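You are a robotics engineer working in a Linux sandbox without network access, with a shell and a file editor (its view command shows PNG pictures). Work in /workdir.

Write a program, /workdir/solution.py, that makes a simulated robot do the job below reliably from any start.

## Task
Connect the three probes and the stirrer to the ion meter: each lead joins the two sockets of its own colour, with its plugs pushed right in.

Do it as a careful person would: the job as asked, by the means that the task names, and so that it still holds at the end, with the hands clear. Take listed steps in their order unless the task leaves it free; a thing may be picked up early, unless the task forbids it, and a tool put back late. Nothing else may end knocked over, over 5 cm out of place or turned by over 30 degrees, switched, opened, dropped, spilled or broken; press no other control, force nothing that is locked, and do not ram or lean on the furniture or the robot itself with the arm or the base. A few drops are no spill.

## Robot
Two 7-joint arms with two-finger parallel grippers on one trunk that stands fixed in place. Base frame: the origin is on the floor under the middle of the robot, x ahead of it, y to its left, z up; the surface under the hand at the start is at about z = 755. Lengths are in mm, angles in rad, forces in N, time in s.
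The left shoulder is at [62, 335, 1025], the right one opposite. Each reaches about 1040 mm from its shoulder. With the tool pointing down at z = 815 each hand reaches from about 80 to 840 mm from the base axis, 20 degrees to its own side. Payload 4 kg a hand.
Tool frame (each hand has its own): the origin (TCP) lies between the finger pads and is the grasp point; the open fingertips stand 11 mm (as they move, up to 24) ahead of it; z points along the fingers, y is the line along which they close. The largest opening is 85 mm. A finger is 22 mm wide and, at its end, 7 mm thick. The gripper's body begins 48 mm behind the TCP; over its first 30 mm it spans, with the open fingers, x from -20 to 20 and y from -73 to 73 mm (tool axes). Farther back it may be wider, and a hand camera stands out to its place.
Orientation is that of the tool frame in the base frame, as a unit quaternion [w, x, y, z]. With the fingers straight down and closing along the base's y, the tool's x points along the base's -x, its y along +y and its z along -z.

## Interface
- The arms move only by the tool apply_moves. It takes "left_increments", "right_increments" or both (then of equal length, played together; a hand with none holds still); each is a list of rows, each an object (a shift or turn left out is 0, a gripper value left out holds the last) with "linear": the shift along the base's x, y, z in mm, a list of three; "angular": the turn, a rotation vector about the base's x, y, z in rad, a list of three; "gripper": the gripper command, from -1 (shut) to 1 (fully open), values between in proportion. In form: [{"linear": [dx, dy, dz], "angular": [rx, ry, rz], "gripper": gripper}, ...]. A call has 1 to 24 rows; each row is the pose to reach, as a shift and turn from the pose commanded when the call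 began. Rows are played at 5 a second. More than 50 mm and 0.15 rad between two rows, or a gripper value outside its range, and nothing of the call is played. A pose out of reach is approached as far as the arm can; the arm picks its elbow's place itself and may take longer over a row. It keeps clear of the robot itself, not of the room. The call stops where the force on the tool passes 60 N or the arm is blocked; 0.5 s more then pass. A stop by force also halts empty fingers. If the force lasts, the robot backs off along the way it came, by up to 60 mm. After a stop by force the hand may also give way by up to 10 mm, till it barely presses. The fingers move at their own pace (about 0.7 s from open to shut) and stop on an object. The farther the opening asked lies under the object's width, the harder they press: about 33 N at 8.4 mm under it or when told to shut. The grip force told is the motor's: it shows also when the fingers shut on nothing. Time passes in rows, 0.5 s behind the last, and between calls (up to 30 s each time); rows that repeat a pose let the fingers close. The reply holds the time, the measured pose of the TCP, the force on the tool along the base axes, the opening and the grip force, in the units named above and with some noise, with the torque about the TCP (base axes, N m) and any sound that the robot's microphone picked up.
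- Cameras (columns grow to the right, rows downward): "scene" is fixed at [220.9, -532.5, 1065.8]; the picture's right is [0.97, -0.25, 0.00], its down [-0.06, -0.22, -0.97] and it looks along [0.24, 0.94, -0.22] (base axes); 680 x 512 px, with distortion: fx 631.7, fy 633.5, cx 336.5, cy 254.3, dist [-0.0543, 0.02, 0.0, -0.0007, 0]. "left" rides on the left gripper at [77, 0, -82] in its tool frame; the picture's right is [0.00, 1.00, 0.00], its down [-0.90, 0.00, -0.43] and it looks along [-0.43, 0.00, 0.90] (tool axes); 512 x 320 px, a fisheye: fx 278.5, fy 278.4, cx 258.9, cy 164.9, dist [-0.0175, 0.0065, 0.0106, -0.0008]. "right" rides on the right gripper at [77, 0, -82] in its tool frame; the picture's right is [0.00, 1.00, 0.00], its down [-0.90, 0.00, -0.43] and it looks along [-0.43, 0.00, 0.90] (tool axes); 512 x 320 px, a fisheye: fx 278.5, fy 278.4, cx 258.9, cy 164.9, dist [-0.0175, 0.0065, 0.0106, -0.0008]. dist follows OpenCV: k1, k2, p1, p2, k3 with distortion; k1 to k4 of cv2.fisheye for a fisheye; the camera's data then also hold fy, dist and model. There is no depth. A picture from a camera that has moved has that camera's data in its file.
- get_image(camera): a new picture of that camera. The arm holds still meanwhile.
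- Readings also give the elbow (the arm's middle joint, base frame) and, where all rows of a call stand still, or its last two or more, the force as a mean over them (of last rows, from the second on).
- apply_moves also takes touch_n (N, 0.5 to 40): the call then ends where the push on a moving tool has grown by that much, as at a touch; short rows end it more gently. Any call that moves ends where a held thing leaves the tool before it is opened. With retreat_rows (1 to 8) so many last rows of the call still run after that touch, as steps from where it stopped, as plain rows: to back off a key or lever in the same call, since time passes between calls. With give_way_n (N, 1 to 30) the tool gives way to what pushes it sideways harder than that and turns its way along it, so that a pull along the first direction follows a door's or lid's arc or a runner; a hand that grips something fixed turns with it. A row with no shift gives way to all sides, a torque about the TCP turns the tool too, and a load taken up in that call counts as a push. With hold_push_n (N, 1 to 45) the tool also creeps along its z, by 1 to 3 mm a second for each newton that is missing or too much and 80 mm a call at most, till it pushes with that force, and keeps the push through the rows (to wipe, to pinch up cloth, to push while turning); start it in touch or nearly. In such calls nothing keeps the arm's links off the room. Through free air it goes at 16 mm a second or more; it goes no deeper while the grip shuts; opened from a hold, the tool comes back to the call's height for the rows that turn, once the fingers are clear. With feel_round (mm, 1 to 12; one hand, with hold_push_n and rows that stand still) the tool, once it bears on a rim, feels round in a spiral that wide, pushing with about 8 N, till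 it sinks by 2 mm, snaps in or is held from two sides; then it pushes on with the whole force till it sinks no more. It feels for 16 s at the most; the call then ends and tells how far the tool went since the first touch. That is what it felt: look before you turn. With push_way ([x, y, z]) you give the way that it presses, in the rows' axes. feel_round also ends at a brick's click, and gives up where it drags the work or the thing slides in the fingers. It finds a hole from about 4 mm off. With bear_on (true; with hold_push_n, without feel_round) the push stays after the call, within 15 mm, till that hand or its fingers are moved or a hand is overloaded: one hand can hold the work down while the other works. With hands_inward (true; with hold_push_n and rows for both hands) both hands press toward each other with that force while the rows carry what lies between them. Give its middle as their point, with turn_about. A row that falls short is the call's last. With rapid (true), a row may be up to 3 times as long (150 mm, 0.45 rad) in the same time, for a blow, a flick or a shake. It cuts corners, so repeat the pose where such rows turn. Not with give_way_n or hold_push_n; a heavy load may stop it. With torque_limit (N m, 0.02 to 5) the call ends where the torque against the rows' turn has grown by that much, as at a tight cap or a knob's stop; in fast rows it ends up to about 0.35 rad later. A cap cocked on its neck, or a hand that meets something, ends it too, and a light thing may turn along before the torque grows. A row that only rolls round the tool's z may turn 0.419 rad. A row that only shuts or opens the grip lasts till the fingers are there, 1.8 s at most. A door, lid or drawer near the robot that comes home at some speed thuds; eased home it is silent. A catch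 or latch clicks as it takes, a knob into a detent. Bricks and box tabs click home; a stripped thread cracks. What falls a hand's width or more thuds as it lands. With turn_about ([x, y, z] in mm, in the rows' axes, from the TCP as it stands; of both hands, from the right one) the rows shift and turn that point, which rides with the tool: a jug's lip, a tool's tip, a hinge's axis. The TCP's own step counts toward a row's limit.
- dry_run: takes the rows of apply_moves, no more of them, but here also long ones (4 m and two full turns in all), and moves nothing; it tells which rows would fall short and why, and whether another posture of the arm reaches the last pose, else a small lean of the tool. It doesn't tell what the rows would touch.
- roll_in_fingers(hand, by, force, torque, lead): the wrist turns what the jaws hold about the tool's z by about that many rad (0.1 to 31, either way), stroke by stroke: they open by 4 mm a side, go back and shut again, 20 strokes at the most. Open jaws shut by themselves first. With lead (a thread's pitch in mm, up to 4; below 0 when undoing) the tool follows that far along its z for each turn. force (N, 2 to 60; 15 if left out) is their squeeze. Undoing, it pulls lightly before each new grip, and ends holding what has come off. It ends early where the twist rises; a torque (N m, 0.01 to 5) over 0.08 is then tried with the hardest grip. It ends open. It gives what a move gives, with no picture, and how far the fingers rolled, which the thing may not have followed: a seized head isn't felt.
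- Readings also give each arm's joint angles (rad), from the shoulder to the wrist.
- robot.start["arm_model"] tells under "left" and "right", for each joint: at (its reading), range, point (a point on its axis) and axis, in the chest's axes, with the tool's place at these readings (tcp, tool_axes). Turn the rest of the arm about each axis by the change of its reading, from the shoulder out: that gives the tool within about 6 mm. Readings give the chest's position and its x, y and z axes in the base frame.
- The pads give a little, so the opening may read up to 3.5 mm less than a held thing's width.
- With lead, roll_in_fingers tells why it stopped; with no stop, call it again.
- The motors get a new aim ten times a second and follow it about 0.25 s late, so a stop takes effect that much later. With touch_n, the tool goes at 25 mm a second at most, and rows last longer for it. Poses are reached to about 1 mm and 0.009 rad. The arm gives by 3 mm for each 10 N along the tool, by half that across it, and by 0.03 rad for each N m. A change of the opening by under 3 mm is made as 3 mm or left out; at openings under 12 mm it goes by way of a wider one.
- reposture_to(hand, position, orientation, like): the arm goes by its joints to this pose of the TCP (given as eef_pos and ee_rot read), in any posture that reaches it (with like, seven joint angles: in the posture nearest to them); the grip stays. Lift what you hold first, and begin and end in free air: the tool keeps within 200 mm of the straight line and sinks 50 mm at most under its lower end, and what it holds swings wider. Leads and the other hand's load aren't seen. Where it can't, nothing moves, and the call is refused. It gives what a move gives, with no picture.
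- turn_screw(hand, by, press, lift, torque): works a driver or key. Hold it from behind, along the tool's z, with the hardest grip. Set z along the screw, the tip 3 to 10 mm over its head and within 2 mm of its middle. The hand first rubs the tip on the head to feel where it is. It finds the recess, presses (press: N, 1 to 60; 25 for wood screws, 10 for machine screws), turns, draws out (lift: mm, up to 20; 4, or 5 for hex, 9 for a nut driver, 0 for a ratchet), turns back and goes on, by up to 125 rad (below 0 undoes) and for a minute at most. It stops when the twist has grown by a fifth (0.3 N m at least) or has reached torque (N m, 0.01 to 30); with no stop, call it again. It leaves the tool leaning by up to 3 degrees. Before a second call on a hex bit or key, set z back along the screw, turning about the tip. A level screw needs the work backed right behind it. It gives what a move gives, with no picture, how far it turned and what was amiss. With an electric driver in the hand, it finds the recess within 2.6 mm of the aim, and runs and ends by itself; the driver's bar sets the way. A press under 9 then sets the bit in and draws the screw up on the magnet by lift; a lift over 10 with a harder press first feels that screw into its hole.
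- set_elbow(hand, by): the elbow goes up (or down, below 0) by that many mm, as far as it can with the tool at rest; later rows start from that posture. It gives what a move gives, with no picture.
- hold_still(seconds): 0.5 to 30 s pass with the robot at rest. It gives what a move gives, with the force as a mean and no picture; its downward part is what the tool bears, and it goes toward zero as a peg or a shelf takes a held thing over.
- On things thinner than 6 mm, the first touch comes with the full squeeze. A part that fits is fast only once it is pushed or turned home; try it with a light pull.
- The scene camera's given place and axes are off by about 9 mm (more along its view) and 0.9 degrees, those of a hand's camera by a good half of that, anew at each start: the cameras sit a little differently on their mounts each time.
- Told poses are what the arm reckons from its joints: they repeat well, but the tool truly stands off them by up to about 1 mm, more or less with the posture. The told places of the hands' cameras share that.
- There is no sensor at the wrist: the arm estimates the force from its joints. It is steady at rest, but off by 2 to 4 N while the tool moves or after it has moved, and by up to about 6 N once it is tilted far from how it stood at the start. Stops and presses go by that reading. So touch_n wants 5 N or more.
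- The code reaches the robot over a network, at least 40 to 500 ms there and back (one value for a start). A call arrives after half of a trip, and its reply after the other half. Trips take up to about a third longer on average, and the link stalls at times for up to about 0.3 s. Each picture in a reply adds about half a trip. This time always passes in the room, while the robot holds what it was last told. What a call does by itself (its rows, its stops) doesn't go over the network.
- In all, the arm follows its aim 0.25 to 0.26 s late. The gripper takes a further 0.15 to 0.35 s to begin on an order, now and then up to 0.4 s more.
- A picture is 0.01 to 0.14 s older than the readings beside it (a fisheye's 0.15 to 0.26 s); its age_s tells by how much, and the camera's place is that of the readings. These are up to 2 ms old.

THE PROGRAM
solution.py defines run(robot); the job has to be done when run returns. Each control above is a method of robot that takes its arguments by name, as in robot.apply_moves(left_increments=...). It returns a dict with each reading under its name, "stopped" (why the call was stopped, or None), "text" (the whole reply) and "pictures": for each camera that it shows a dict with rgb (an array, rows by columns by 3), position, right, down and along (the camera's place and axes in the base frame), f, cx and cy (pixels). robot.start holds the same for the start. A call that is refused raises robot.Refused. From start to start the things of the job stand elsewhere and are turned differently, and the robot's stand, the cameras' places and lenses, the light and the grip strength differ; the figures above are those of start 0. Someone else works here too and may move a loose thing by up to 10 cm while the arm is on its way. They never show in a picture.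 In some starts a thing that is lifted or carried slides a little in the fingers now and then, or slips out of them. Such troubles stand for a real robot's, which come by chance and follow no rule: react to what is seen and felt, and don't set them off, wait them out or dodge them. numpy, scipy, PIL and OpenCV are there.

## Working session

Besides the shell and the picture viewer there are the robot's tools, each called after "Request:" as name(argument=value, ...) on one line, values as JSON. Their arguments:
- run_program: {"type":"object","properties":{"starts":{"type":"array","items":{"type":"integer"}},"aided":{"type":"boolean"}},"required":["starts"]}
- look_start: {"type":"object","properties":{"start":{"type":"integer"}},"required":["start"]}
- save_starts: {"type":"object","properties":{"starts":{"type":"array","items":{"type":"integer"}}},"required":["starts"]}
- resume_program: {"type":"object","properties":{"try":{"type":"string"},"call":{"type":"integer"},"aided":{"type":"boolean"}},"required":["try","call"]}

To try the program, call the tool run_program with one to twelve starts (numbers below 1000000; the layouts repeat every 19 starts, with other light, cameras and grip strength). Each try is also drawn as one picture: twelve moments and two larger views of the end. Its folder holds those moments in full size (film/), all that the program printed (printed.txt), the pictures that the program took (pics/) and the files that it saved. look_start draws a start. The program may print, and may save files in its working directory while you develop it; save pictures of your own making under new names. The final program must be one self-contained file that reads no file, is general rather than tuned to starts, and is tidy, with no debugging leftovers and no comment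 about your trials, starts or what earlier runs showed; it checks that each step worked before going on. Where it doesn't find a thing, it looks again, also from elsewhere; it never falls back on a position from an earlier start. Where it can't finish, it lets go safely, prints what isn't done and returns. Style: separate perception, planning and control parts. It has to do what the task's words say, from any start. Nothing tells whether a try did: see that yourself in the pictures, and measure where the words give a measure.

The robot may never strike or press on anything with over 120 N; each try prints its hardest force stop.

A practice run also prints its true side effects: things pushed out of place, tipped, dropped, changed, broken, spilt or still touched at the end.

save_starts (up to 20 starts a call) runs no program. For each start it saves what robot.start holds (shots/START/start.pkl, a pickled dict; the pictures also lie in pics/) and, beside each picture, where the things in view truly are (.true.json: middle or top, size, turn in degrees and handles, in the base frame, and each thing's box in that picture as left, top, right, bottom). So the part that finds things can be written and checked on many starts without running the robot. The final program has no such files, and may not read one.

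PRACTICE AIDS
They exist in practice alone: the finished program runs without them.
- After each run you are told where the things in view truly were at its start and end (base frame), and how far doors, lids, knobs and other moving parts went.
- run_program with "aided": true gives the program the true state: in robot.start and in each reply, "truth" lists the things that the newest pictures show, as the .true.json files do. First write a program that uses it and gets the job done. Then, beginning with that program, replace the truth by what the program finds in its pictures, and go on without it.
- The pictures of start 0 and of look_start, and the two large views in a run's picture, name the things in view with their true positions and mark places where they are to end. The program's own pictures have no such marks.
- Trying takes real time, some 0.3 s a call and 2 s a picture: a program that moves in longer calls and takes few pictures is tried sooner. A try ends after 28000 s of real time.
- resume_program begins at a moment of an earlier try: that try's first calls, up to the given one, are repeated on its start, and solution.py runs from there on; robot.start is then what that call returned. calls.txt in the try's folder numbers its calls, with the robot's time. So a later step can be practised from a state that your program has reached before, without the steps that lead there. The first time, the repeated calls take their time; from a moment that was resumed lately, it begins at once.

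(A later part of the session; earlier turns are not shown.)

```bash
cd /workdir && cat src/0_head.py src/1_perception.py
```

```text
"""Connects three probes and a stirrer to an ion meter with four coloured leads.

Lengths are in mm, forces in N and angles in rad, all in the robot's base frame.
"""
import cv2
import numpy as np
from scipy.optimize import least_squares
from scipy.spatial.transform import Rotation

rad = np.radians
UP = np.array([0.0, 0.0, 1.0])
BENCH_Z = 755.0
COLOURS = ("blue", "green", "yellow", "red")

# A plug, from its tip: steel pin, coloured barrel, black sleeve, cord.
PIN_LENGTH = 9.0
BARREL_LENGTH = 26.5
BARREL_RADIUS = 7.0
SLEEVE_LENGTH = 10.0
PLUG_REST_Z = BENCH_Z + 6.0
CORD_LENGTH = 450.0

# The hand camera's place in the tool frame.
CAMERA_AT = np.array([77.0, 0.0, -82.0])


def unit(v):
    v = np.asarray(v, float)
    return v / (np.linalg.norm(v) + 1e-12)


def heading(angle):
    return np.array([np.cos(angle), np.sin(angle), 0.0])


def bearing(v):
    return float(np.arctan2(v[1], v[0]))


def turn(vector):
    return cv2.Rodrigues(np.asarray(vector, float))[0]


def turn_between(start, end):
    return Rotation.from_matrix(end @ start.T).as_rotvec()


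def ramp(value, low, high):
    return np.clip((value - low) / (high - low), 0.0, 1.0)


# ======================================================================
# Perception
# ======================================================================

HUES = {"red": (5, 22), "yellow": (46, 20), "green": (130, 34), "teal": (185, 22), "blue": (218, 22)}


class View:
    """One fisheye picture, with the correction of its camera's mount."""

    def __init__(self, picture, mount, tool_pose=None):
        self.tool_pose = tool_pose
        u, _, vt = np.linalg.svd([picture["right"], picture["down"], picture["along"]])
        self.told_axes = u @ vt
        self.told_place = np.array(picture["position"], float)
        self.focal = np.array([picture["f"], picture["fy"]])
        self.centre = np.array([picture["cx"], picture["cy"]])
        self.dist = np.array(picture["dist"], float)
        self.rgb = np.asarray(picture["rgb"], np.float32) / 255.0
        self.hsv = cv2.cvtColor(cv2.GaussianBlur(self.rgb, (0, 0), 0.7), cv2.COLOR_RGB2HSV)
        self.layers = {}
        self.set_mount(mount)

    def set_mount(self, mount):
        self.place = self.told_place + self.told_axes.T @ mount[:3]
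        self.axes = turn(mount[3:]).T @ self.told_axes

    def project(self, points):
        q = (np.asarray(points, float) - self.place) @ self.axes.T
        r = np.hypot(q[..., 0], q[..., 1]) + 1e-9
        angle = np.minimum(np.arctan2(r, q[..., 2]), 1.5)
        bent = angle * np.polyval(np.r_[self.dist[::-1], 1.0], angle**2)
        return q[..., :2] * (bent / r)[..., None] * self.focal + self.centre

    def layer(self, name):
        """How well each pixel shows that colour, from 0 to 1."""
        if name not in self.layers:
            hue, saturation, value = cv2.split(self.hsv)
            if name == "value":
                layer = value
            elif name == "white":
                layer = ramp(value, 0.22, 0.38) * ramp(-saturation, -0.45, -0.3)
            else:
                layer = ramp(self.chroma(name), 0.07, 0.15) * ramp(saturation, 0.2, 0.35)
            self.layers[name] = layer.astype(np.float32)
        return self.layers[name]

    def chroma(self, colour):
        """How much of that hue each pixel holds; gloss and blur leave this in proportion."""
        hue, saturation, value = cv2.split(self.hsv)
        middle, spread = HUES[colour]
        off = np.abs((hue - middle + 180) % 360 - 180)
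        return ramp(spread - off, -4, 4) * ramp(saturation, 0.1, 0.18) * saturation * value

    def cover(self, instruments):
        """A picture that is 0 where the instruments stand, and 1 elsewhere."""
        clear = np.ones(self.rgb.shape[:2], np.float32)
        shares = np.linspace(0, 1, 12)[:, None, None, None]
        for corners in (corners for instrument in instruments for corners in instrument.corners(margin=3.0)):
            points = (corners[:, None] * shares + corners[None] * (1 - shares)).reshape(-1, 3)
            points = points[(points - self.place) @ self.axes[2] > 0.35 * np.linalg.norm(points - self.place, axis=1)]
            if len(points) > 2:
                cv2.fillConvexPoly(clear, cv2.convexHull(self.project(points).astype(np.int32)), 0.0)
        return clear

    def sample(self, image, points, outside=0.0):
        """What an image holds at a two-dimensional array of points in the room."""
        pixels = self.project(points).astype(np.float32)
        return cv2.remap(image, pixels[..., 0], pixels[..., 1], cv2.INTER_LINEAR, borderValue=outside)


class Socket:
    def __init__(self, place, inward, radius):
        self.place = np.array(place, float)
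        self.inward = np.array(inward, float)
        self.radius = radius


class Instrument:
    """A rigid thing with sockets. Its own x runs from its front inward, z up from the bench."""

    def __init__(self, name, sockets, marks, boxes):
        self.name, self.sockets, self.marks, self.boxes = name, sockets, marks, boxes
        self.pose = None
        self.plugged = set()

    def to_room(self, points, pose=None):
        x, y, yaw = self.pose if pose is None else pose
        return np.asarray(points, float) @ turn(UP * yaw).T + [x, y, BENCH_Z]

    def to_own(self, points):
        x, y, yaw = self.pose
        return (np.asarray(points, float) - [x, y, BENCH_Z]) @ turn(UP * yaw)

    def all_boxes(self, stub):
        """Its own boxes, and one of that length for each plug in it."""
        boxes = list(self.boxes)
        for colour in self.plugged:
            socket = self.sockets[colour]
            ends = socket.place, socket.place - socket.inward * stub
            across = BARREL_RADIUS * (1 - np.abs(socket.inward))
            boxes.append((np.min(ends, axis=0) - across, np.max(ends, axis=0) + across))
        return boxes

    def corners(self, margin):
        return [self.to_room([(x, y, z) for x in (low[0] - margin, high[0] + margin)
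                              for y in (low[1] - margin, high[1] + margin) for z in (low[2], high[2])])
                for low, high in self.all_boxes(stub=BARREL_LENGTH)]

    def socket(self, colour):
        own = self.sockets[colour]
        return Socket(self.to_room(own.place), turn(UP * self.pose[2]) @ own.inward, own.radius)


def ion_meter():
    sockets = {c: Socket((0, 69 - 46 * i, 34), (1, 0, 0), 13.0) for i, c in enumerate(COLOURS)}
    marks = [(c, s.place + (0, side, 0)) for c, s in sockets.items() for side in (-8, 8)]
    body = [("white", (0, y, 34)) for y in (-92, -46, 0, 46, 92)]
    body += [("white", (8, y, 79)) for y in (-90, -30, 30, 90)]
    return Instrument("ion meter", sockets, (marks, body), [((0, -105, 0), (172, 105, 79))])


def probe_stand():
    sockets = {c: Socket((55, 40 - 40 * i, 165), (0, 0, -1), 8.8) for i, c in enumerate(COLOURS[:3])}
    marks = [(c, s.place - (0, 0, down)) for c, s in sockets.items() for down in (8, 24)]
    sockets["red"] = Socket((0, -40, 34), (1, 0, 0), 13.0)
    marks += [("red", (0, y, 34)) for y in (-48, -32)]
    body = [("teal", (0, y, 34)) for y in (-64, -16, 66)]
    body += [("teal", (14, y, 65)) for y in (-64, -20, 20, 64)]
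    boxes = [((0, -75, 0), (162, 75, 65)), ((43, -56, 65), (67, 56, 165)), ((68, -12, 65), (150, 12, 170))]
    return Instrument("probe stand", sockets, (marks, body), boxes)


def chromatograph():
    """The tall neighbour of the meter, known by the red switch near its front left corner."""
    switch = [("red", (-3, -25, z)) for z in (48, 54, 60)]
    front = [("white", (0, y, z)) for y, z in ((-7, 54), (-45, 54), (-25, 85), (-25, 24), (-70, 40), (-120, 40))]
    boxes = [((-4, -420, 0), (480, 0, 700)), ((-44, -200, 215), (0, -30, 265))]
    return Instrument("chromatograph", {}, (switch, front), boxes)


def level_grid(low, high, z, step):
    """Points on a level plane: rows run along x, columns along y."""
    x, y = np.meshgrid(np.arange(low[0], high[0], step), np.arange(low[1], high[1], step), indexing="ij")
    return np.dstack([x, y, np.full(x.shape, float(z))])


def search_instrument(instrument, views, low, high, yaws, step=3.0):
    """The pose within the limits at which the marks match best, and how well (0 to 1)."""
    pad = int(150 / step)
    low, high = np.asarray(low, float), np.asarray(high, float)
    maps = {}
    for name, z in {(name, place[2]) for group in instrument.marks for name, place in group}:
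        grid = level_grid(low - pad * step, high + pad * step, BENCH_Z + z, step)
        seen = np.max([view.sample(view.layer(name), grid) for view in views], axis=0)
        maps[name, z] = cv2.GaussianBlur(seen, (0, 0), 2.5 / step)
    rows, columns = np.array(grid.shape[:2]) - 2 * pad
    best_match, best_pose = -1.0, None
    for yaw in yaws:
        match = 1.0
        for group in instrument.marks:
            total = np.zeros((rows, columns), np.float32)
            for name, place in group:
                i, j = pad + np.rint((turn(UP * yaw) @ place)[:2] / step).astype(int)
                total += maps[name, place[2]][i:i + rows, j:j + columns]
            match = match * total / len(group)
        cell = np.unravel_index(np.argmax(match), match.shape)
        if match[cell] > best_match:
            best_match, best_pose = float(match[cell]), np.r_[low + np.array(cell) * step, yaw]
    return best_pose, best_match


def socket_plane(socket, reach, step):
    """A square of points round a socket in the plane of its rim."""
    across = unit(np.cross(socket.inward, [0.0, 1.0, 0.0]))
    offsets = np.arange(-reach, reach + step / 2, step)
    return socket.place + offsets[:, None, None] * across + offsets[None, :, None] * np.cross(socket.inward, across)


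def ring_kernel(inner, outer, step):
    offsets = np.arange(-12, 12 + step / 2, step)
    radius = np.hypot(*np.meshgrid(offsets, offsets))
    kernel = ((radius >= inner) & (radius <= outer)).astype(np.float32)
    return kernel / kernel.sum()


def find_hole(view, socket, colour, reach):
    """The pixel of an empty socket's hole within reach of where it is expected, or None."""
    sight = socket.place - view.place
    if unit(sight) @ socket.inward < 0.2 or unit(sight) @ socket.inward / np.linalg.norm(sight) < 1 / 650:
        return None
    step = 0.4
    plane = socket_plane(socket, reach + 12, step)
    value, coloured = view.sample(view.layer("value"), plane), view.sample(view.layer(colour), plane)
    ring = ring_kernel(5.2, socket.radius - 2.0, step)
    around = cv2.filter2D(value, -1, ring)
    darkness = 1 - cv2.filter2D(value, -1, ring_kernel(0, 1.8, step)) / (around + 0.02)
    ringed = cv2.filter2D(coloured, -1, ring)
    match = (darkness * ramp(ringed, 0.7, 0.95))[30:-30, 30:-30]
    if match.max() < 0.22:
        return None
    cell = np.array(np.unravel_index(np.argmax(match), match.shape)) + 30
    level = 0.88 * around[tuple(cell)]
    cells = np.moveaxis(np.indices(value.shape), 0, -1)
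    for _ in range(3):
        weights = np.maximum(level - value, 0) * ramp(-np.linalg.norm(cells - cell, axis=2) * step, -5.2, -4.2)
        cell = np.tensordot(weights, cells, 2) / weights.sum()
    return view.project(plane[0, 0] + cell[0] * (plane[1, 0] - plane[0, 0]) + cell[1] * (plane[0, 1] - plane[0, 0]))


def sightings(views, instrument, reach):
    """(view, colour, pixel) of each empty socket that the views show."""
    found = [(view, colour, find_hole(view, instrument.socket(colour), colour, reach))
             for view in views for colour in instrument.sockets if colour not in instrument.plugged]
    return [sighting for sighting in found if sighting[2] is not None]


def misses(seen, instrument, pose, lift=0.0):
    """How far the lines of sight pass the sockets of an instrument in that pose, in mm."""
    result = [np.zeros(0)]
    for view, colour, pixel in seen:
        place = instrument.to_room(instrument.sockets[colour].place, pose) + UP * lift
        result.append((view.project(place) - pixel) / view.focal * np.linalg.norm(place - view.place))
    return np.concatenate(result)


def calibrate(views, instrument):
    """Fits the camera's mount and the instrument's pose to the views. Gives the mount, or None."""
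    unknowns = np.r_[np.zeros(7), instrument.pose]

    def errors(x):
        for view in views:
            view.set_mount(x[:6])
        return np.r_[misses(seen, instrument, x[7:], x[6]) / 0.4, x[:3] / 5, x[3:6] / 0.007, x[6] / 0.7]

    for reach in (35, 12):
        seen = sightings(views, instrument, reach)
        if len({id(view) for view, _, _ in seen}) < 4:
            return None
        unknowns = least_squares(errors, unknowns, loss="soft_l1", x_scale="jac").x
        worst = np.percentile(np.abs(errors(unknowns)), 80)
        instrument.pose = unknowns[7:]
    return unknowns[:6] if worst < 2.5 else None


def refine_instrument(views, instrument, reach, trust):
    """Corrects the pose by the holes in the views. Gives the colours of the holes that were seen.

    Trust is how far off the pose is expected to be.
    """
    seen = sightings(views, instrument, reach)
    if not seen:
        return set()
    spread = np.array([trust, trust, trust / 120])

    def errors(x):
        return np.r_[misses(seen, instrument, x[:3], x[3]) / 0.25, (x[:3] - instrument.pose) / spread, x[3] / 0.6]

    fit = least_squares(errors, np.r_[instrument.pose, 0.0], x_scale="jac")
    if np.abs(fit.fun[:-4]).max() > 8:
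        return set()
    instrument.pose = fit.x[:3]
    return {colour for _, colour, _ in seen}


class Plug:
    """A plug on the bench: the middle of its barrel and the bearing of its pin."""

    def __init__(self, colour, place, yaw):
        self.colour, self.place, self.yaw = colour, place, yaw

    @property
    def face(self):
        return self.place + heading(self.yaw) * BARREL_LENGTH / 2


class BenchMap:
    """The leads as one view shows them, laid out on the bench in cells of a millimetre."""

    def __init__(self, view, instruments):
        reach = 1.3 * (view.place[2] - PLUG_REST_Z)
        self.view, self.low = view, np.floor(view.place[:2] - reach)
        grid = level_grid(self.low, self.low + 2 * reach, PLUG_REST_Z, 1.0)
        steep = np.linalg.norm(grid[..., :2] - view.place[:2], axis=2) < reach
        clear = view.cover(instruments)
        chroma = view.sample(np.dstack([view.chroma(c) * clear for c in COLOURS]), grid) * steep[..., None]
        self.solid = {}
        for colour, layer in zip(COLOURS, cv2.split(chroma)):
            peak = cv2.dilate(layer, disc(9))
            self.solid[colour] = ((layer > 0.42 * peak) & (peak > 0.13)).astype(np.uint8)

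    def plugs(self, colour):
        solid = cv2.morphologyEx(self.solid[colour], cv2.MORPH_CLOSE, disc(2))
        count, labels = cv2.connectedComponents(cv2.morphologyEx(solid, cv2.MORPH_OPEN, disc(4)))
        found = [self.plug_from(colour, np.argwhere(labels == k)) for k in range(1, count)]
        return [plug for plug in found if plug is not None]

    def plug_from(self, colour, cells):
        """The plug whose barrel covers these cells, or None if they have another shape."""
        place = np.r_[self.low + cells.mean(axis=0), PLUG_REST_Z]
        stretch = BARREL_RADIUS * (place - self.view.place)[:2] / (self.view.place[2] - PLUG_REST_Z)
        variances, directions = np.linalg.eigh(np.cov(cells.T) - np.outer(stretch, stretch) / 3.5)
        width, length = np.sqrt(12 * np.maximum(variances, 0))
        if not (9 < width < 19 and 20 < length < 34):
            return None
        axis = np.r_[directions[:, 1], 0.0]
        along, across = np.meshgrid(np.arange(-44.0, 45), np.arange(-9.0, 10), indexing="ij")
        strip = place + along[..., None] * axis + across[..., None] * np.cross(UP, axis)
        cord = self.view.sample(self.view.layer(colour), strip).max(axis=1)
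        light = self.view.sample(self.view.layer("value"), strip)[:, 7:12].mean(axis=1)
        ahead, behind = light[61:66].mean(), light[23:28].mean()
        lean = (ahead - behind) / (ahead + behind + 0.05) + 0.5 * (cord[:14].mean() - cord[-14:].mean())
        if abs(lean) < 0.2:
            return None
        return Plug(colour, place, bearing(axis * np.sign(lean)))

    def cords_but(self, colour):
        """Points on the leads of the other colours."""
        cells = np.argwhere(np.any([self.solid[c] for c in COLOURS if c != colour], axis=0))
        return np.c_[cells + self.low, np.full(len(cells), PLUG_REST_Z)]


def disc(radius):
    return cv2.getStructuringElement(cv2.MORPH_ELLIPSE, (2 * radius + 1, 2 * radius + 1))


def measure_held(view, colour, face, axis, across):
    """Where a held barrel is: its face's lead along the axis, its offset across and its width.

    Counted from the place given for its face. Gives None if no barrel is there.
    """
    step = 0.25
    along, side = np.arange(-22, 14, step), np.arange(-14, 14 + step / 2, step)
    chroma = view.sample(view.chroma(colour), face + along[:, None, None] * axis + side[:, None] * across)
    level = np.percentile(chroma[:, np.abs(side) < 5], 80)
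    solid = np.clip(chroma / max(level, 0.1) * 3 - 1, 0, 1)
    rows = np.flatnonzero(solid[:, np.abs(side) < 5].mean(axis=1) > 0.5)
    if len(rows) * step < 5:
        return None
    gaps = np.flatnonzero(np.diff(rows) * step > 2)
    front = rows[gaps[0]] if len(gaps) else rows[-1]
    band = solid[max(front - 24, 0):max(front - 6, 1)].mean(axis=0)
    edges = side[np.flatnonzero(band > 0.5)[[0, -1]]] if band.max() > 0.5 else np.zeros(2)
    return along[front], edges.mean(), edges[1] - edges[0] + step
```

```bash
cd /workdir && cat src/2_planning.py
```

```text
# ======================================================================
# Planning
# ======================================================================

LOWEST_YAW = rad(-150)


def attitude(yaw, tilt=0.0, toward=None):
    """The tool's x heads at yaw, then its fingers lean from the vertical toward a heading."""
    toward = yaw if toward is None else toward
    return np.array([yaw, tilt * np.cos(toward), tilt * np.sin(toward)])


def axes_of(att):
    x = heading(att[0])
    return turn([att[2], -att[1], 0]) @ np.column_stack([x, np.cross(-UP, x), -UP])


def attitude_of(axes):
    lean = unit(axes[:2, 2]) * np.arccos(np.clip(-axes[2, 2], -1, 1))
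    yaw = bearing(turn([lean[1], -lean[0], 0]).T @ axes[:, 0])
    return np.r_[(yaw - LOWEST_YAW) % (2 * np.pi) + LOWEST_YAW, lean]


def straight_path(start, end, step=40.0, angle_step=0.11):
    """Poses from one (place, axes) to another, within the wrist's range of turn."""
    a, b = attitude_of(start[1]), attitude_of(end[1])
    count = int(np.ceil(max(np.linalg.norm(end[0] - start[0]) / step, np.linalg.norm(b - a) / angle_step, 1)))
    return [(start[0] + (end[0] - start[0]) * t, axes_of(a + (b - a) * t))
            for t in np.linspace(0, 1, count + 1)[1:]]


def viewing_pose(target, distance, toward, slant, roll, depth):
    """The tool pose whose camera sees the target along a line of sight.

    The line heads toward a bearing and slants from the vertical. With no roll about it the camera
    is on the far side of the hand. Depth is the angle from the tool's z to the line of sight.
    """
    sight = heading(toward) * np.sin(slant) - UP * np.cos(slant)
    axes = turn(-sight * roll) @ axes_of(attitude(toward, slant + depth))
    return target - sight * distance - axes @ CAMERA_AT, axes


class Kinematics:
    """The arm's model: where the tool is in a posture, and which postures reach a pose."""

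    TRAVEL_WEIGHTS = np.array([0.6, 1.0, 0.6, 1.0, 0.8, 1.2, 0.3])

    def __init__(self, start, side):
        model = start["arm_model"][side]
        chest_axes, chest = np.array(start["chest axes"]).T, np.array(start["chest position"])
        self.at, self.range = np.array(model["at"]), np.array(model["range"])
        self.points = np.array(model["point"]) @ chest_axes.T + chest
        self.spins = np.array([unit(chest_axes @ axis) for axis in model["axis"]])
        self.tool = chest_axes @ model["tcp"] + chest, chest_axes @ np.array(model["tool_axes"]).T
        (tip, self.upright_axes), points, spins = self.forward(np.zeros(7))
        self.signs = np.sign(spins[:, 1] + spins[:, 2])
        self.shoulder = np.r_[points[0, :2], points[1, 2]]
        self.upper, self.fore, self.hand = np.diff([*points[1::2, 2], tip[2]])

    def forward(self, posture):
        """The tool's pose, and a point and the axis of each joint."""
        axes, shift, points, spins = np.eye(3), np.zeros(3), [], []
        for point, spin, angle in zip(self.points, self.spins, posture - self.at):
            points.append(axes @ point + shift)
            spins.append(axes @ spin)
            axes = axes @ turn(spin * angle)
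            shift = points[-1] - axes @ point
        return (axes @ self.tool[0] + shift, axes @ self.tool[1]), np.array(points), np.array(spins)

    def span(self, pose):
        return pose[0] - pose[1][:, 2] * self.hand - self.shoulder

    def reaches(self, pose):
        return 256 < np.linalg.norm(self.span(pose)) < self.upper + self.fore - 15

    def postures(self, pose):
        """Postures with a raised elbow that reach the pose, and how awkward each is."""
        span = self.span(pose)
        length = np.linalg.norm(span)
        bend = np.arccos(np.clip((length**2 - self.upper**2 - self.fore**2) / (2 * self.upper * self.fore), -1, 1))
        rise = np.arctan2(self.fore * np.sin(bend), self.upper + self.fore * np.cos(bend))
        found, costs = [], []
        for swivel in np.linspace(-0.48, 0.48, 8) if self.reaches(pose) else ():
            hinge = turn(unit(span) * swivel) @ unit(np.cross(UP, span))
            along = turn(-hinge * rise) @ unit(span)
            if abs(self.shoulder[1] + along[1] * self.upper) > 470:
                continue
            upper = np.column_stack([np.cross(hinge, along), hinge, along])
            wrist = (upper @ turn([0, bend, 0])).T @ pose[1] @ self.upright_axes.T
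            for first in self.spherical(upper):
                for last in self.spherical(wrist):
                    posture = np.r_[first, bend, last] * self.signs
                    room = np.delete(self.range[:, 1] - np.abs(posture), 3)
                    if room.min() > 0.2:
                        found.append(posture)
                        costs.append(4 * swivel**2 + 3 * np.sum(np.maximum(0.8 - room, 0)) + 0.3 * abs(posture[0]))
        return np.array(found), np.array(costs)

    @staticmethod
    def spherical(axes):
        """The two sets of angles of a roll, bend, roll joint that give these axes."""
        for sign in (1, -1):
            yield (np.arctan2(sign * axes[1, 2], sign * axes[0, 2]), sign * np.arccos(np.clip(axes[2, 2], -1, 1)),
                   np.arctan2(sign * axes[2, 1], -sign * axes[2, 0]))

    def refine(self, posture, pose):
        for _ in range(8):
            (place, axes), points, spins = self.forward(posture)
            slopes = np.vstack([np.cross(spins, place - points).T / 300, spins.T])
            error = np.r_[(pose[0] - place) / 300, turn_between(axes, pose[1])]
            change = slopes.T @ np.linalg.solve(slopes @ slopes.T + 1e-3 * np.eye(6), error)
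            posture = posture + change * min(1.0, 0.15 / (np.abs(change).max() + 1e-9))
        return posture

    def choose(self, posture, poses):
        """The posture for the first pose that makes the way through all poses easiest, or None."""
        ahead, ahead_costs = None, None
        for pose in reversed(poses):
            found, costs = self.postures(pose)
            if not len(found):
                return None
            if ahead is not None:
                costs = costs + np.min(2 * self.travel(found[:, None], ahead[None]) + ahead_costs, axis=1)
            ahead, ahead_costs = found, costs
        return self.refine(ahead[np.argmin(ahead_costs + self.travel(ahead, posture))], poses[0])

    def way(self, start, end, straight, detour):
        """Postures from one to another, or None if they leave the joints' range.

        The TCP keeps to the straight line or to the joints' own arc, and swings out by the detour.
        """
        first, last = self.forward(start)[0][0], self.forward(end)[0][0]
        length = np.linalg.norm(last - first) + 2 * np.linalg.norm(detour)
        count = int(np.ceil(max(self.travel(start, end) / 0.6, length / 170, 1 + np.any(detour))))
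        postures = [start]
        for t in np.linspace(0, 1, count + 1)[1:-1]:
            posture = start + (end - start) * t
            place, axes = self.forward(posture)[0]
            place = (first + (last - first) * t if straight else place) + np.sin(np.pi * t) ** 0.5 * np.array(detour)
            span = self.span((place, axes))
            place = place + unit(span) * max(262 - np.linalg.norm(span), 0)
            postures.append(self.refine(posture, (place, axes)))
            if np.any(np.abs(postures[-1] - self.range.mean(axis=1)) > np.ptp(self.range, axis=1) / 2 - 0.02):
                return None
        return postures + [end]

    def travel(self, start, end):
        return np.linalg.norm((end - start) * self.TRAVEL_WEIGHTS, axis=-1)


def hand_outline():
    """Points on the hand and its wrist in the tool frame, with the fingers 22 mm apart."""
    def box(low, high):
        ticks = [np.linspace(a, b, int((b - a) / 12) + 2) for a, b in zip(low, high)]
        return np.stack(np.meshgrid(*ticks), axis=-1).reshape(-1, 3)

    points = [box((-11, -19, -12), (11, 19, 24)), box((38, -22, -118), (99, 22, -84)),
              box((46, -45, -167), (81, 45, -146)), box((-56, -22, -122), (-25, 22, -85))]
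    for z in range(-88, -12, 8):
        half_x, half_y = np.interp(z, (-25, -12), (20, 11)), np.interp(z, (-58, -12), (68, 24))
        points.append(box((-half_x, -half_y, z), (half_x, half_y, z)))
    for z in range(-350, -95, 18):
        points.append([heading(a) * (40 if z > -150 else 48) + UP * z for a in rad(np.arange(0, 360, 30))])
    return np.unique(np.vstack(points), axis=0)


HAND = hand_outline()


class Room:
    """What is known of the things on the bench, and how near a hand comes to them."""

    def __init__(self):
        self.meter, self.stand, self.neighbour = ion_meter(), probe_stand(), chromatograph()
        self.front, self.left = 0.0, 600.0

    @property
    def instruments(self):
        return [thing for thing in (self.meter, self.stand, self.neighbour) if thing.pose is not None]

    def clearance(self, pose, opening=22.0):
        spread = np.where(HAND[:, 2] > -50, np.sign(HAND[:, 1]) * (opening - 22) / 2, 0)
        points = pose[0] + (HAND + np.outer(spread, [0, 1, 0])) @ pose[1].T
        nearest = self.left - points[:, 1].max()
        for instrument in self.instruments:
            own = instrument.to_own(points)
            for low, high in instrument.all_boxes(stub=BARREL_LENGTH + SLEEVE_LENGTH + 25):
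                outside = np.maximum(low - own, own - high)
                distance = np.linalg.norm(np.maximum(outside, 0), axis=1) + np.minimum(outside.max(axis=1), 0)
                nearest = min(nearest, distance.min())
        return nearest

    def anchor(self, colour):
        """Where a lead's cord leaves the plug that is already in, or None."""
        for instrument in (self.meter, self.stand):
            if colour in instrument.plugged:
                socket = instrument.socket(colour)
                return socket.place - socket.inward * (BARREL_LENGTH + SLEEVE_LENGTH)
        return None


DETOURS = [(0, 0, 0), (0, 0, 50), (-50, 0, 50), (0, 0, 110), (-70, 0, 110), (0, -70, 70), (0, 70, 70),
           (60, 0, 90), (0, 0, 190), (-90, 0, 190)]


def safe_ways(kinematics, room, start, end, anchor=None):
    """The ways between two postures that keep the hand clear and a held cord slack, best first."""
    ends = [kinematics.forward(posture)[0] for posture in (start, end)]
    margin = min(25.0, *(room.clearance(pose) - 3 for pose in ends))
    floor = min(BENCH_Z + 110, *(pose[0][2] - 12 for pose in ends))
    tether = np.inf if anchor is None else max(CORD_LENGTH - 50, *(np.linalg.norm(p - anchor) + 5 for p, _ in ends))

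    def fine(posture):
        pose, points, _ = kinematics.forward(posture)
        return (pose[0][2] > floor and room.clearance(pose) > margin and pose[0][0] > 180
                and points[3, 2] > 1230 and abs(points[3, 1]) < 520
                and (anchor is None or np.linalg.norm(pose[0] - anchor) < tether))

    for detour in DETOURS:
        for straight in (True, False):
            way = kinematics.way(start, end, straight, detour)
            if way and all(fine(a + (b - a) * t) for a, b in zip(way, way[1:]) for t in (0.2, 0.4, 0.6, 0.8, 0.99)):
                yield way[1:]


FINGER_CORNER = np.array([-11.0, 0.0, 24.0])
GRIP_TILT = rad(25)
GRIP_BACK = 24.5


class Hold:
    """How a plug that was taken from the bench sits in the tool frame, its pin to the camera's side."""

    def __init__(self, tilt=GRIP_TILT, back=GRIP_BACK):
        self.tilt = tilt
        self.axis = np.array([np.cos(tilt), 0.0, np.sin(tilt)])
        self.top = np.array([np.sin(tilt), 0.0, -np.cos(tilt)])
        self.face = FINGER_CORNER + self.axis * back + self.top * (PLUG_REST_Z - BENCH_Z)

    def pose(self, face, axes):
        """The tool pose that puts the barrel's face at that place."""
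        return face - axes @ self.face, axes

    def lying(self, face, yaw):
        return self.pose(face, axes_of(attitude(yaw, self.tilt)))

    def before(self, socket, axes, gap, shift=0.0):
        """The tool pose with the pin's tip that far in front of a socket."""
        return self.pose(socket.place - socket.inward * (PIN_LENGTH + gap) + shift, axes)


def shifted(pose, shift):
    return pose[0] + shift, pose[1]


def insertion_axes(kinematics, room, instrument, colour, hold):
    """How to hold the tool at a socket, or None if the arm can't get there."""
    socket, facing = instrument.socket(colour), instrument.pose[2]
    if socket.inward[2] > -0.5:
        choices = [axes_of(attitude(facing, hold.tilt))]
    else:
        liked = np.clip(rad(-25), facing - rad(25), facing)
        turns = sorted(liked + rad(np.arange(-40, 70, 5)), key=lambda toward: abs(toward - liked))
        choices = [axes_of(attitude(toward + np.pi, np.pi / 2 - hold.tilt, toward)) for toward in turns]
    for axes in choices:
        poses = [hold.before(socket, axes, gap) for gap in (36, 0, -PIN_LENGTH)]
        if all(len(kinematics.postures(pose)[0]) for pose in poses) and (
                len(choices) == 1 or min(room.clearance(pose) for pose in poses) > 0.5):
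            return axes
    return None


class Grasp:
    """A way to take a plug. The fingers may meet it askew, and then turn it as they shut."""

    def __init__(self, plug, tilt, skew, offset=0.0):
        self.plug, self.tilt, self.skew, self.offset = plug, tilt, skew, offset
        self.opening = 22.0 + 36 * abs(np.tan(skew))
        self.yaw = plug.yaw + skew
        self.hold = Hold(tilt, GRIP_BACK if tilt == GRIP_TILT else BARREL_LENGTH / 2 + 2)
        centre = plug.place + np.cross(UP, heading(self.yaw)) * offset
        self.pose = self.hold.lying(centre + heading(self.yaw) * BARREL_LENGTH / 2, self.yaw)

    def crowding(self, points):
        """How many square millimetres of other leads the fingertips would land on or sweep."""
        corner = self.pose[0] + self.pose[1] @ FINGER_CORNER
        along, across = (points - corner) @ heading(self.yaw), (points - corner) @ self.pose[1][:, 1]
        return int(np.sum((along > -3) & (along < 4.5 / np.tan(self.tilt) + 1) & (np.abs(across) < self.opening / 2 + 7)))


def choose_grasp(kinematics, room, plug, other_leads):
    """The best grasp of a plug and its cost, or (None, inf)."""
    best, lowest = None, np.inf
    near = other_leads[np.linalg.norm(other_leads - plug.place, axis=1) < 60]
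    for tilt in rad([25, 38, 50, 12]):
        for skew in rad([0, 10, -10, 20, -20, 32, -32, 44, -44]):
            for offset in (0.0, 2.5, -2.5):
                grasp = Grasp(plug, tilt, skew, offset)
                cost = 3 * (tilt != GRIP_TILT) + 6 * abs(skew) + 0.1 * abs(offset) + min(grasp.crowding(near) / 3, 12)
                above = shifted(grasp.pose, UP * 50)
                if cost < lowest and kinematics.reaches(grasp.pose) and kinematics.reaches(above):
                    clear = min(room.clearance(pose, grasp.opening) for pose in (grasp.pose, above))
                    cost += max(12 - clear, 0) * 0.8
                    if clear > 5 and cost < lowest:
                        best, lowest = grasp, cost
    return best, lowest


def free_place(kinematics, room, hold, near, yaw, colour, other_leads):
    """A pose to lay a held plug down where it can be taken again with ease, or None."""
    anchor = room.anchor(colour)
    best, lowest = None, np.inf
    for shift in level_grid((-180, -180), (181, 181), 0, 15.0).reshape(-1, 3):
        face = np.r_[near[:2], PLUG_REST_Z] + shift
        cost = np.linalg.norm(shift) + 0.5 * max(shift @ heading(yaw), 0)
        if cost > lowest or face[0] < room.front + 20:
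            continue
        if anchor is not None and np.linalg.norm(face - anchor) > CORD_LENGTH - 30:
            continue
        if len(other_leads):
            cost += 8 * max(30 - np.linalg.norm(other_leads - (face - heading(yaw) * 16), axis=1).min(), 0)
        poses = [hold.lying(face, yaw)] + [Hold().lying(face + UP * up, yaw) for up in (0, 50)]
        if cost < lowest and all(np.linalg.norm(kinematics.span(pose)) > 275 and kinematics.reaches(pose)
                                 and room.clearance(pose) > 25 for pose in poses):
            best, lowest = poses[0], cost
    return best
```

```bash
cd /workdir && cat src/3_control.py src/4_task.py dev/debug.py dev/load.py
```

```text
# ======================================================================
# Control
# ======================================================================

class Setback(Exception):
    """A step did not work; the job looks again and goes on."""


def heard(reply):
    return " ".join(line for line in reply["text"].splitlines() if "heard" in line)


class Arm:
    """One arm with its gripper and its camera."""

    def __init__(self, robot, side, readings, room):
        self.robot, self.side, self.readings, self.room = robot, side, readings, room
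        self.kinematics = Kinematics(robot.start, side)
        self.mount = np.zeros(6)

    def reading(self, name):
        return self.readings[f"{self.side}_{name}"]

    @property
    def place(self):
        return np.array(self.reading("eef_pos"), float)

    @property
    def axes(self):
        w, x, y, z = self.reading("ee_rot")
        return Rotation.from_quat([x, y, z, w]).as_matrix()

    @property
    def pose(self):
        return self.place, self.axes

    @property
    def force(self):
        return np.array(self.reading("contact_force"), float)

    def can_reach(self, pose):
        return len(self.kinematics.postures(pose)[0]) > 0

    def play(self, poses, opening=None, **options):
        """Runs through up to 24 poses, counted from where the tool is. Gives the reply."""
        place, axes = self.pose
        rows = [{"linear": (p - place).tolist(), "angular": turn_between(axes, a).tolist()} for p, a in poses]
        if opening is not None:
            rows[0]["gripper"] = float(np.clip(opening / 42.5 - 1, -1, 1))
        reply = self.robot.apply_moves(**{f"{self.side}_increments": rows}, **options)
        self.readings.update(reply)
        return reply

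    def go(self, pose, opening=None, step=25.0, rest=0, **options):
        """A short move in a straight line."""
        path = straight_path(self.pose, pose, step)
        reply = self.play(path + path[-1:] * rest, opening, **options)
        if reply["stopped"] and not options:
            raise Setback(f"the {self.side} hand was stopped: {reply['stopped']}")
        return reply

    def settle(self, pose):
        """Goes to a pose in free air and takes out what error is left."""
        for _ in range(4):
            self.go(pose, rest=1)
            if np.linalg.norm(self.place - pose[0]) < 0.4:
                return
        if np.linalg.norm(self.place - pose[0]) > 2.0:
            raise Setback(f"the {self.side} hand falls short of its aim")

    def grip(self, opening):
        """Sets the fingers and gives the opening that they come to."""
        self.play([self.pose] * 3, opening)
        for _ in range(3):
            before = self.reading("opening")
            self.play([self.pose])
            if abs(self.reading("opening") - before) < 0.4:
                break
        return self.reading("opening")

    def travel(self, pose, onward=(), anchor=None):
        """A long move by the joints, to the posture that suits the poses that are to follow."""
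        for _ in range(3):
            posture = np.array(self.reading("joint angles"))
            goal = self.kinematics.choose(posture, [pose, *onward])
            way = None if goal is None else next(safe_ways(self.kinematics, self.room, posture, goal, anchor), None)
            if way is None:
                break
            if all(self.hop(self.kinematics.forward(like)[0], like) for like in way[:-1]) and self.hop(pose, goal):
                return
        raise Setback(f"the {self.side} arm finds no way to {np.round(pose[0])}")

    def hop(self, pose, like):
        x, y, z, w = Rotation.from_matrix(pose[1]).as_quat().tolist()
        try:
            reply = self.robot.reposture_to(hand=self.side, position=pose[0].tolist(), orientation=[w, x, y, z],
                                            like=like.tolist())
        except self.robot.Refused:
            reply = self.go(pose)
        self.readings.update(reply)
        if reply["stopped"]:
            raise Setback(f"the {self.side} arm was stopped: {reply['stopped']}")
        return np.linalg.norm(self.place - pose[0]) < 5

    def look(self):
        return View(self.robot.get_image(camera=self.side)["pictures"][self.side], self.mount, self.pose)

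    def look_from(self, pose, opening=None):
        self.travel(pose)
        self.play([self.pose] * (1 if opening is None else 4), opening)
        return self.look()


# ======================================================================
# The job
# ======================================================================

def tool_pose(place, yaw, tilt=0.0, toward=0.0):
    return np.array(place, float), axes_of(attitude(rad(yaw), rad(tilt), rad(toward)))


PARKED = {"left": tool_pose((370, 440, 1090), 90), "right": tool_pose((320, -200, 1090), 150)}
OVERVIEWS = {
    "left": [tool_pose((420, 330, 1080), 140, 25), tool_pose((480, 400, 1090), 140, 35, -10),
             tool_pose((460, 230, 1090), 130, 30), tool_pose((370, 380, 1080), 140, 5)],
    "right": [tool_pose((370, 0, 1070), 180, 22), tool_pose((380, 70, 1060), 180, 38),
              tool_pose((350, -100, 1080), 180, 35), tool_pose((340, 20, 1080), 180, 5)],
}

# Target in the instrument's frame, distance, and in degrees: bearing, slant, roll and depth.
CALIBRATION_VIEWS = {
    "probe stand": [((25, -20, 100), 270, 0, 42, 135, 20), ((0, -40, 34), 190, -10, 40, 155, 25),
                    ((55, 0, 165), 150, -20, 30, 165, 25), ((55, 0, 165), 200, 0, 12, 80, 5),
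                    ((55, 0, 165), 160, 0, 10, 0, 12), ((55, 0, 165), 220, 0, 22, -50, 8),
                    ((0, -40, 34), 170, 0, 20, 0, 3)],
    "ion meter": [((0, 0, 34), 250, 5, 48, 175, 20), ((0, 0, 34), 165, 10, 35, 170, 26),
                  ((0, 0, 34), 230, 25, 42, 115, 5), ((0, 0, 34), 240, 15, 35, 55, 8),
                  ((0, 0, 34), 160, 0, 21, 0, 4), ((0, 0, 34), 220, 0, 25, -50, 8)],
}

SEARCH = [(0, 0), (0, 2), (0, -2), (2, 0), (-2, 0), (0, 4), (0, -4), (2, 2), (-2, -2), (-2, 2), (2, -2), (0, 6), (0, -6)]


class Job:
    def __init__(self, robot):
        self.room = Room()
        readings = dict(robot.start)
        self.left = Arm(robot, "left", readings, self.room)
        self.right = Arm(robot, "right", readings, self.room)

    # ---- finding things

    def find(self, arm, wanted):
        """Looks from one place after another until the instruments are found. Gives the views."""
        views, missing = [], list(wanted)
        for pose in OVERVIEWS[arm.side]:
            views.append(arm.look_from(pose, opening=0))
            for instrument in list(missing):
                if instrument.sockets:
                    limits = (380, -250), (850, 600), rad(np.arange(-60, 61, 3))
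                else:
                    limits = (380, -350), (800, 100), [0.0]
                place, match = search_instrument(instrument, views[-1:], *limits)
                D(arm.side, instrument.name, place[:2], round(np.degrees(place[2])), round(match, 2))
                if match > 0.7:
                    instrument.pose = place
                    missing.remove(instrument)
            if not missing:
                return views
        raise Setback(f"the {missing[0].name} is not to be seen")

    def calibrate(self, arm, instrument):
        views = []
        for target, distance, toward, *angles in CALIBRATION_VIEWS[instrument.name]:
            pose = viewing_pose(instrument.to_room(target), distance, instrument.pose[2] + rad(toward), *rad(angles))
            if arm.can_reach(pose) and self.room.clearance(pose) > 25:
                try:
                    views.append(arm.look_from(pose))
                except Setback as setback:
                    D(setback)
                    continue
        mount = calibrate(views, instrument)
        if mount is None:
            raise Setback(f"the {arm.side} camera could not be checked on the {instrument.name}")
        arm.mount = mount
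        D(arm.side, len(views), 'views, mount', mount[:3], np.degrees(mount[3:]), instrument.pose[:2], round(np.degrees(instrument.pose[2]), 1))

    def survey(self):
        room = self.room
        self.find(self.right, [room.meter, room.neighbour])
        self.right.travel(PARKED["right"])
        self.find(self.left, [room.stand])
        room.front, room.left = room.neighbour.pose[0] - 200, room.neighbour.pose[1] + 755
        self.calibrate(self.left, room.stand)
        self.left.travel(PARKED["left"])
        self.calibrate(self.right, room.meter)

    def vantages(self, arm):
        room = self.room
        x = max(room.neighbour.pose[0] - 130, 345)
        if arm is self.right:
            yaw, ys = -np.pi / 2, room.neighbour.pose[1] + np.array([50, 190, -60, 320])
        else:
            yaw, ys = np.pi / 2, room.neighbour.pose[1] + np.array([560, 420, 640, 280])
        for y in ys:
            pose = viewing_pose(np.array([x, y, PLUG_REST_Z]), 310, yaw, 0, 0, rad(12))
            if arm.can_reach(pose):
                yield pose

    def next_plug(self, arm, colours):
        """Looks over the bench for the loose plug that is best to take next."""
        room = self.room
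        for pose in self.vantages(arm):
            bench = BenchMap(arm.look_from(pose, opening=70), room.instruments)
            choices = []
            for rank, colour in enumerate(colours):
                plugs = sorted(bench.plugs(colour), key=lambda plug: plug.place[1])
                if plugs and (room.anchor(colour) is not None or plugs[0].place[1] < room.meter.pose[1] + 160):
                    grasp, cost = choose_grasp(arm.kinematics, room, plugs[0], bench.cords_but(colour))
                    D('  ', colour, plugs[0].place, round(np.degrees(plugs[0].yaw)), 'cost %.1f' % cost)
                    if grasp is not None:
                        choices.append((cost + 0.7 * rank, grasp))
            if choices:
                return min(choices, key=lambda choice: choice[0])[1], bench
        raise Setback(f"no plug to take for {', '.join(colours)}")

    # ---- handling a plug

    def touch_bench(self, arm, pose):
        """Lowers the hand onto the bench at a pose. Gives how far above the pose it stopped."""
        arm.settle(shifted(pose, UP * 16))
        arm.go(shifted(pose, -UP * 7), step=4.0, touch_n=5)
        return arm.place[2] - pose[0][2]

    def pick(self, arm, grasp, onward):
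        colour = grasp.plug.colour
        hover = shifted(grasp.pose, UP * 70 - heading(grasp.yaw) * 15)
        if not arm.can_reach(hover):
            hover = shifted(grasp.pose, UP * 50)
        arm.travel(hover, onward=[grasp.pose, *onward])
        arm.grip(46)
        bench = BenchMap(arm.look(), self.room.instruments)
        plugs = [plug for plug in bench.plugs(colour) if np.linalg.norm(plug.place - grasp.plug.place) < 20]
        if not plugs:
            raise Setback(f"the {colour} plug is no longer where it was")
        grasp, cost = choose_grasp(arm.kinematics, self.room, plugs[0], bench.cords_but(colour))
        if grasp is None:
            raise Setback(f"there is no room to take the {colour} plug")
        D('pick', colour, plugs[0].place, round(np.degrees(plugs[0].yaw)), 'tilt/skew/off', np.degrees([grasp.tilt, grasp.skew]), grasp.offset, 'cost %.1f' % cost, T(colour, plugs[0].place))
        arm.go(shifted(grasp.pose, UP * 30), opening=grasp.opening, rest=2)
        height = self.touch_bench(arm, grasp.pose)
        touched = arm.place
        arm.play([shifted(arm.pose, UP * 0.5)])
        opening = arm.grip(0)
        hold = grasp.hold
        hold.face = hold.face + hold.top * (touched[2] - arm.place[2])
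        D('   height %.1f' % height, 'slide', touched - grasp.pose[0], 'opening', opening, 'grip', arm.reading('gripper_force'), 'F', arm.force, arm.place - touched)
        if opening < 9:
            arm.go(shifted(arm.pose, UP * 50), opening=grasp.opening)
            raise Setback(f"the fingers missed the {colour} plug")
        hold.true = grasp.tilt == GRIP_TILT and abs(height) < 2.5 and opening < 13.5
        arm.go(shifted(arm.pose, UP * 55), step=15)
        return hold

    def check_hold(self, arm, view, colour, hold):
        """Corrects the hold by what the camera shows."""
        place, axes = view.tool_pose
        seen = measure_held(view, colour, place + axes @ hold.face, axes @ hold.axis, axes[:, 1])
        if seen is None or arm.reading("opening") < 9:
            raise Setback(f"the {colour} plug has left the fingers")
        lead, offset, width = seen
        hold.face = hold.face + hold.axis * lead + [0, offset, 0]
        back = (hold.face - FINGER_CORNER) @ hold.axis
        D('   held: back %.1f side %.1f width %.2f opening' % (back, hold.face[1], width), arm.reading('opening'), TH(colour, arm, hold))
        hold.true = hold.true and 21 < back < 31

    def lay_down(self, arm, colour, hold, bench):
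        yaw = attitude_of(arm.axes)[0]
        pose = free_place(arm.kinematics, self.room, hold, arm.place, yaw, colour, bench.cords_but(colour))
        if pose is None:
            raise Setback(f"there is no free place for the {colour} plug")
        D('lay down at', pose[0])
        arm.travel(shifted(pose, UP * 45), anchor=self.room.anchor(colour))
        self.touch_bench(arm, pose)
        arm.grip(30)
        arm.go(shifted(arm.pose, UP * 70))

    def aim(self, arm, instrument, colour, hold):
        """Brings the held plug before its socket and looks at both. Gives the tool's axes there."""
        room = self.room
        for stage, (gap, reach, trust) in enumerate([(55, 25, 10.0), (35, 6, 1.5)]):
            axes = insertion_axes(arm.kinematics, room, instrument, colour, hold) if stage == 0 else axes
            if axes is None:
                raise Setback(f"the {colour} socket of the {instrument.name} is out of reach")
            socket = instrument.socket(colour)
            pose = hold.before(socket, axes, gap)
            if stage == 0:
                pose = shifted(pose, UP * 55 * (1 + socket.inward[2]))
                if not arm.can_reach(pose):
                    pose = shifted(pose, socket.inward * 20)
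                arm.travel(pose, onward=[hold.before(socket, axes, 0)], anchor=room.anchor(colour))
                arm.play([arm.pose])
            else:
                arm.go(pose, rest=2)
            view = arm.look()
            self.check_hold(arm, view, colour, hold)
            before = socket.place
            seen = refine_instrument([view], instrument, reach, trust if socket.inward[2] > -0.5 else 1.0)
            D('   saw', sorted(seen), 'moved', instrument.socket(colour).place - before, 'yaw %.1f' % np.degrees(instrument.pose[2]), np.round(arm.reading('joint angles'), 1))
        if colour not in seen:
            D('   NOT SEEN')
        return axes

    def insert(self, arm, instrument, colour, hold, axes):
        socket = instrument.socket(colour)
        inward, across = socket.inward, axes[:, 1]
        upward = np.cross(inward, across)

        def depth():
            return (arm.place + arm.axes @ hold.face - socket.place) @ inward + PIN_LENGTH

        for a, b in SEARCH:
            shift = across * a + upward * b
            arm.settle(hold.before(socket, axes, 4, shift))
            reply = arm.go(hold.before(socket, axes, -11, shift), step=3.0, touch_n=7)
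            D('   feel', a, b, 'depth %.1f' % depth(), 'F %.1f' % (arm.force @ inward), bool(reply['stopped']), heard(reply), TH(colour, arm, hold))
            if depth() > 3.0:
                break
        else:
            arm.go(hold.before(socket, axes, 35))
            raise Setback(f"the {colour} plug does not find its socket")
        for force in (14, 18, 22, 26, 30, 35, 40):
            reply = arm.play([arm.pose] * 9, hold_push_n=force, push_way=inward.tolist())
            D('   push', force, 'depth %.1f' % depth(), 'F', arm.force @ np.array([inward, across, upward]).T, heard(reply), TH(colour, arm, hold))
            if "snap" in heard(reply):
                instrument.plugged.add(colour)
                break
            if depth() > 20:
                break
        for _ in range(3):
            push = -arm.force @ inward
            if push < 7:
                break
            arm.play([shifted(arm.pose, -inward * 0.35 * (push - 3))] * 2)
        D('   eased: depth %.1f' % depth(), 'F', arm.force @ np.array([inward, across, upward]).T)
        arm.grip(28)
        arm.go(shifted(arm.pose, -axes[:, 2] * 60))
        arm.look()
        D('   after', T(colour, socket.place, socket))

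    def connect(self, arm, instrument, colours):
        """Takes one of the loose plugs of these colours and puts it in its socket."""
        grasp, bench = self.next_plug(arm, colours)
        colour = grasp.plug.colour
        axes = insertion_axes(arm.kinematics, self.room, instrument, colour, Hold())
        onward = [] if axes is None else [Hold().before(instrument.socket(colour), axes, 0)]
        hold = self.pick(arm, grasp, onward)
        self.check_hold(arm, arm.look(), colour, hold)
        if not hold.true:
            self.lay_down(arm, colour, hold, bench)
            return
        axes = self.aim(arm, instrument, colour, hold)
        self.insert(arm, instrument, colour, hold, axes)

    def run(self):
        room = self.room
        self.survey()
        for arm, instrument, order in ((self.right, room.meter, COLOURS), (self.left, room.stand, COLOURS[::-1])):
            for _ in range(9):
                colours = [colour for colour in order if colour not in instrument.plugged]
                if not colours:
                    break
                try:
                    self.connect(arm, instrument, colours if instrument is room.meter else colours[:1])
                except Setback as setback:
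                    D('SETBACK', setback)
                    if arm.reading("opening") < 14:
                        raise
            arm.travel(PARKED[arm.side])
        D('DONE', room.meter.plugged, room.stand.plugged)


def run(robot):
    Job(robot).run()

# ---- development wrapper (not part of the final program)
import pickle as _pickle, traceback as _tb
np.set_printoptions(precision=1, suppress=True, linewidth=170)
class _Proxy:
    def __init__(s, r):
        s._r = r; s.start = r.start; s.Refused = r.Refused; s.log = [('start', {}, s._strip(r.start))]; s.n = 0
    def _strip(s, rep):
        rep = dict(rep); rep['pictures'] = {k: {a: b for a, b in v.items() if a != 'rgb'} for k, v in (rep.get('pictures') or {}).items()}
        return rep
    def __getattr__(s, name):
        f = getattr(s._r, name)
        def call(**kw):
            s.n += 1
            try: rep = f(**kw)
            except s._r.Refused as e:
                print('#', s.n, name, 'REFUSED', e); s.log.append((name, kw, {'refused': str(e)})); raise
            s.log.append((name, kw, s._strip(rep)))
            ex = [l for l in rep['text'].split('\n') if not l.startswith(('left_', 'right_', 'chest', 'time', 'left joints', 'right joints', 'taken'))]
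            if name not in ('get_image', 'dry_run') and (ex or rep['stopped']) and (_VERBOSE or not ('touch_n' in kw or 'hold_push_n' in kw)): print('#', s.n, ' | '.join(ex)[:200])
            return rep
        return call
_run = run
import builtins as _b
_F = open('debug.txt', 'w')
def print(*a): _b.print(*a, file=_F, flush=True)
_VERBOSE = False
_P = None
def D(*a): print('[%d]' % _P.n, *a)
def _truth():
    for name, kw, rep in _P.log[::-1]:
        if 'truth' in rep: return rep['truth']
    return []
def T(colour, place, socket=None):
    c = [t for t in _truth() if t['name'] == colour + ' lead plug']
    if not c: return ''
    t = min(c, key=lambda t: np.linalg.norm(t['centre'] - place))
    if socket is not None: return f"T depth {(t['centre'] - place) @ socket.inward + 23:.1f} {t['centre'] - place} tilt {t.get('tilt')}"
    return f"T {t['centre']} {t['yaw']} {t.get('tilt')}"
def TH(colour, arm, hold):
    c = [t for t in _truth() if t['name'] == colour + ' lead plug']
    if not c: return ''
    p = arm.place + arm.axes @ (hold.face - 14 * hold.axis); t = min(c, key=lambda t: np.linalg.norm(t['centre'] - p))
    e = arm.axes.T @ (t['centre'] - p)
    return f"T(ax,side,top) {np.array([e @ hold.axis, e[1], e @ hold.top])} tilt {t.get('tilt')}"
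def run(robot):
    global _P
    _P = _Proxy(robot)
    try: _run(_P)
    except Exception: print(_tb.format_exc())
    finally: _pickle.dump(_P.log, open('log.pkl', 'wb'))
import pickle,json,glob,time,sys,os
for f in sorted(glob.glob('/workdir/src/[0-2]_*.py')): exec(compile(open(f).read(),f,'exec'))
np.set_printoptions(precision=1,suppress=True,linewidth=170)
def load(run):
    """list of dicts per picture: call, side, pic, rd (readings), truth"""
    d=f'/workdir/runs/{run}'; log=pickle.load(open(d+'/log.pkl','rb'))
    files=[f for f in sorted(glob.glob(d+'/pics/*.png'),key=lambda f:int(os.path.basename(f).split('_')[0])) if not os.path.basename(f).startswith('000_')]
    out=[]; rd={}; k=0
    for n,(name,kw,rep) in enumerate(log):
        if 'time' in rep: rd=rep
        if name=='get_image':
            pic=dict(rep['pictures'][kw['camera']]); pic['rgb']=cv2.imread(files[k])[...,::-1].copy()
            assert kw['camera'] in files[k]
            out.append(dict(call=n,side=kw['camera'],pic=pic,rd=rd,truth=rep.get('truth'),file=files[k])); k+=1
    return out,log
def mont(ims,cols,out='/workdir/v/m.png'):
    h=max(i.shape[0] for i in ims); w=max(i.shape[1] for i in ims)
    ims=[(np.clip(i,0,1)*255).astype(np.uint8) if i.dtype!=np.uint8 else i for i in ims]
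    ims=[np.dstack([i]*3) if i.ndim==2 else i for i in ims]
    ims=[np.pad(i,((0,h-i.shape[0]+2),(0,w-i.shape[1]+2),(0,0)),constant_values=128) for i in ims]
    while len(ims)%cols: ims.append(np.zeros_like(ims[0]))
    cv2.imwrite(out,np.vstack([np.hstack(ims[i:i+cols]) for i in range(0,len(ims),cols)])[...,::-1])
```

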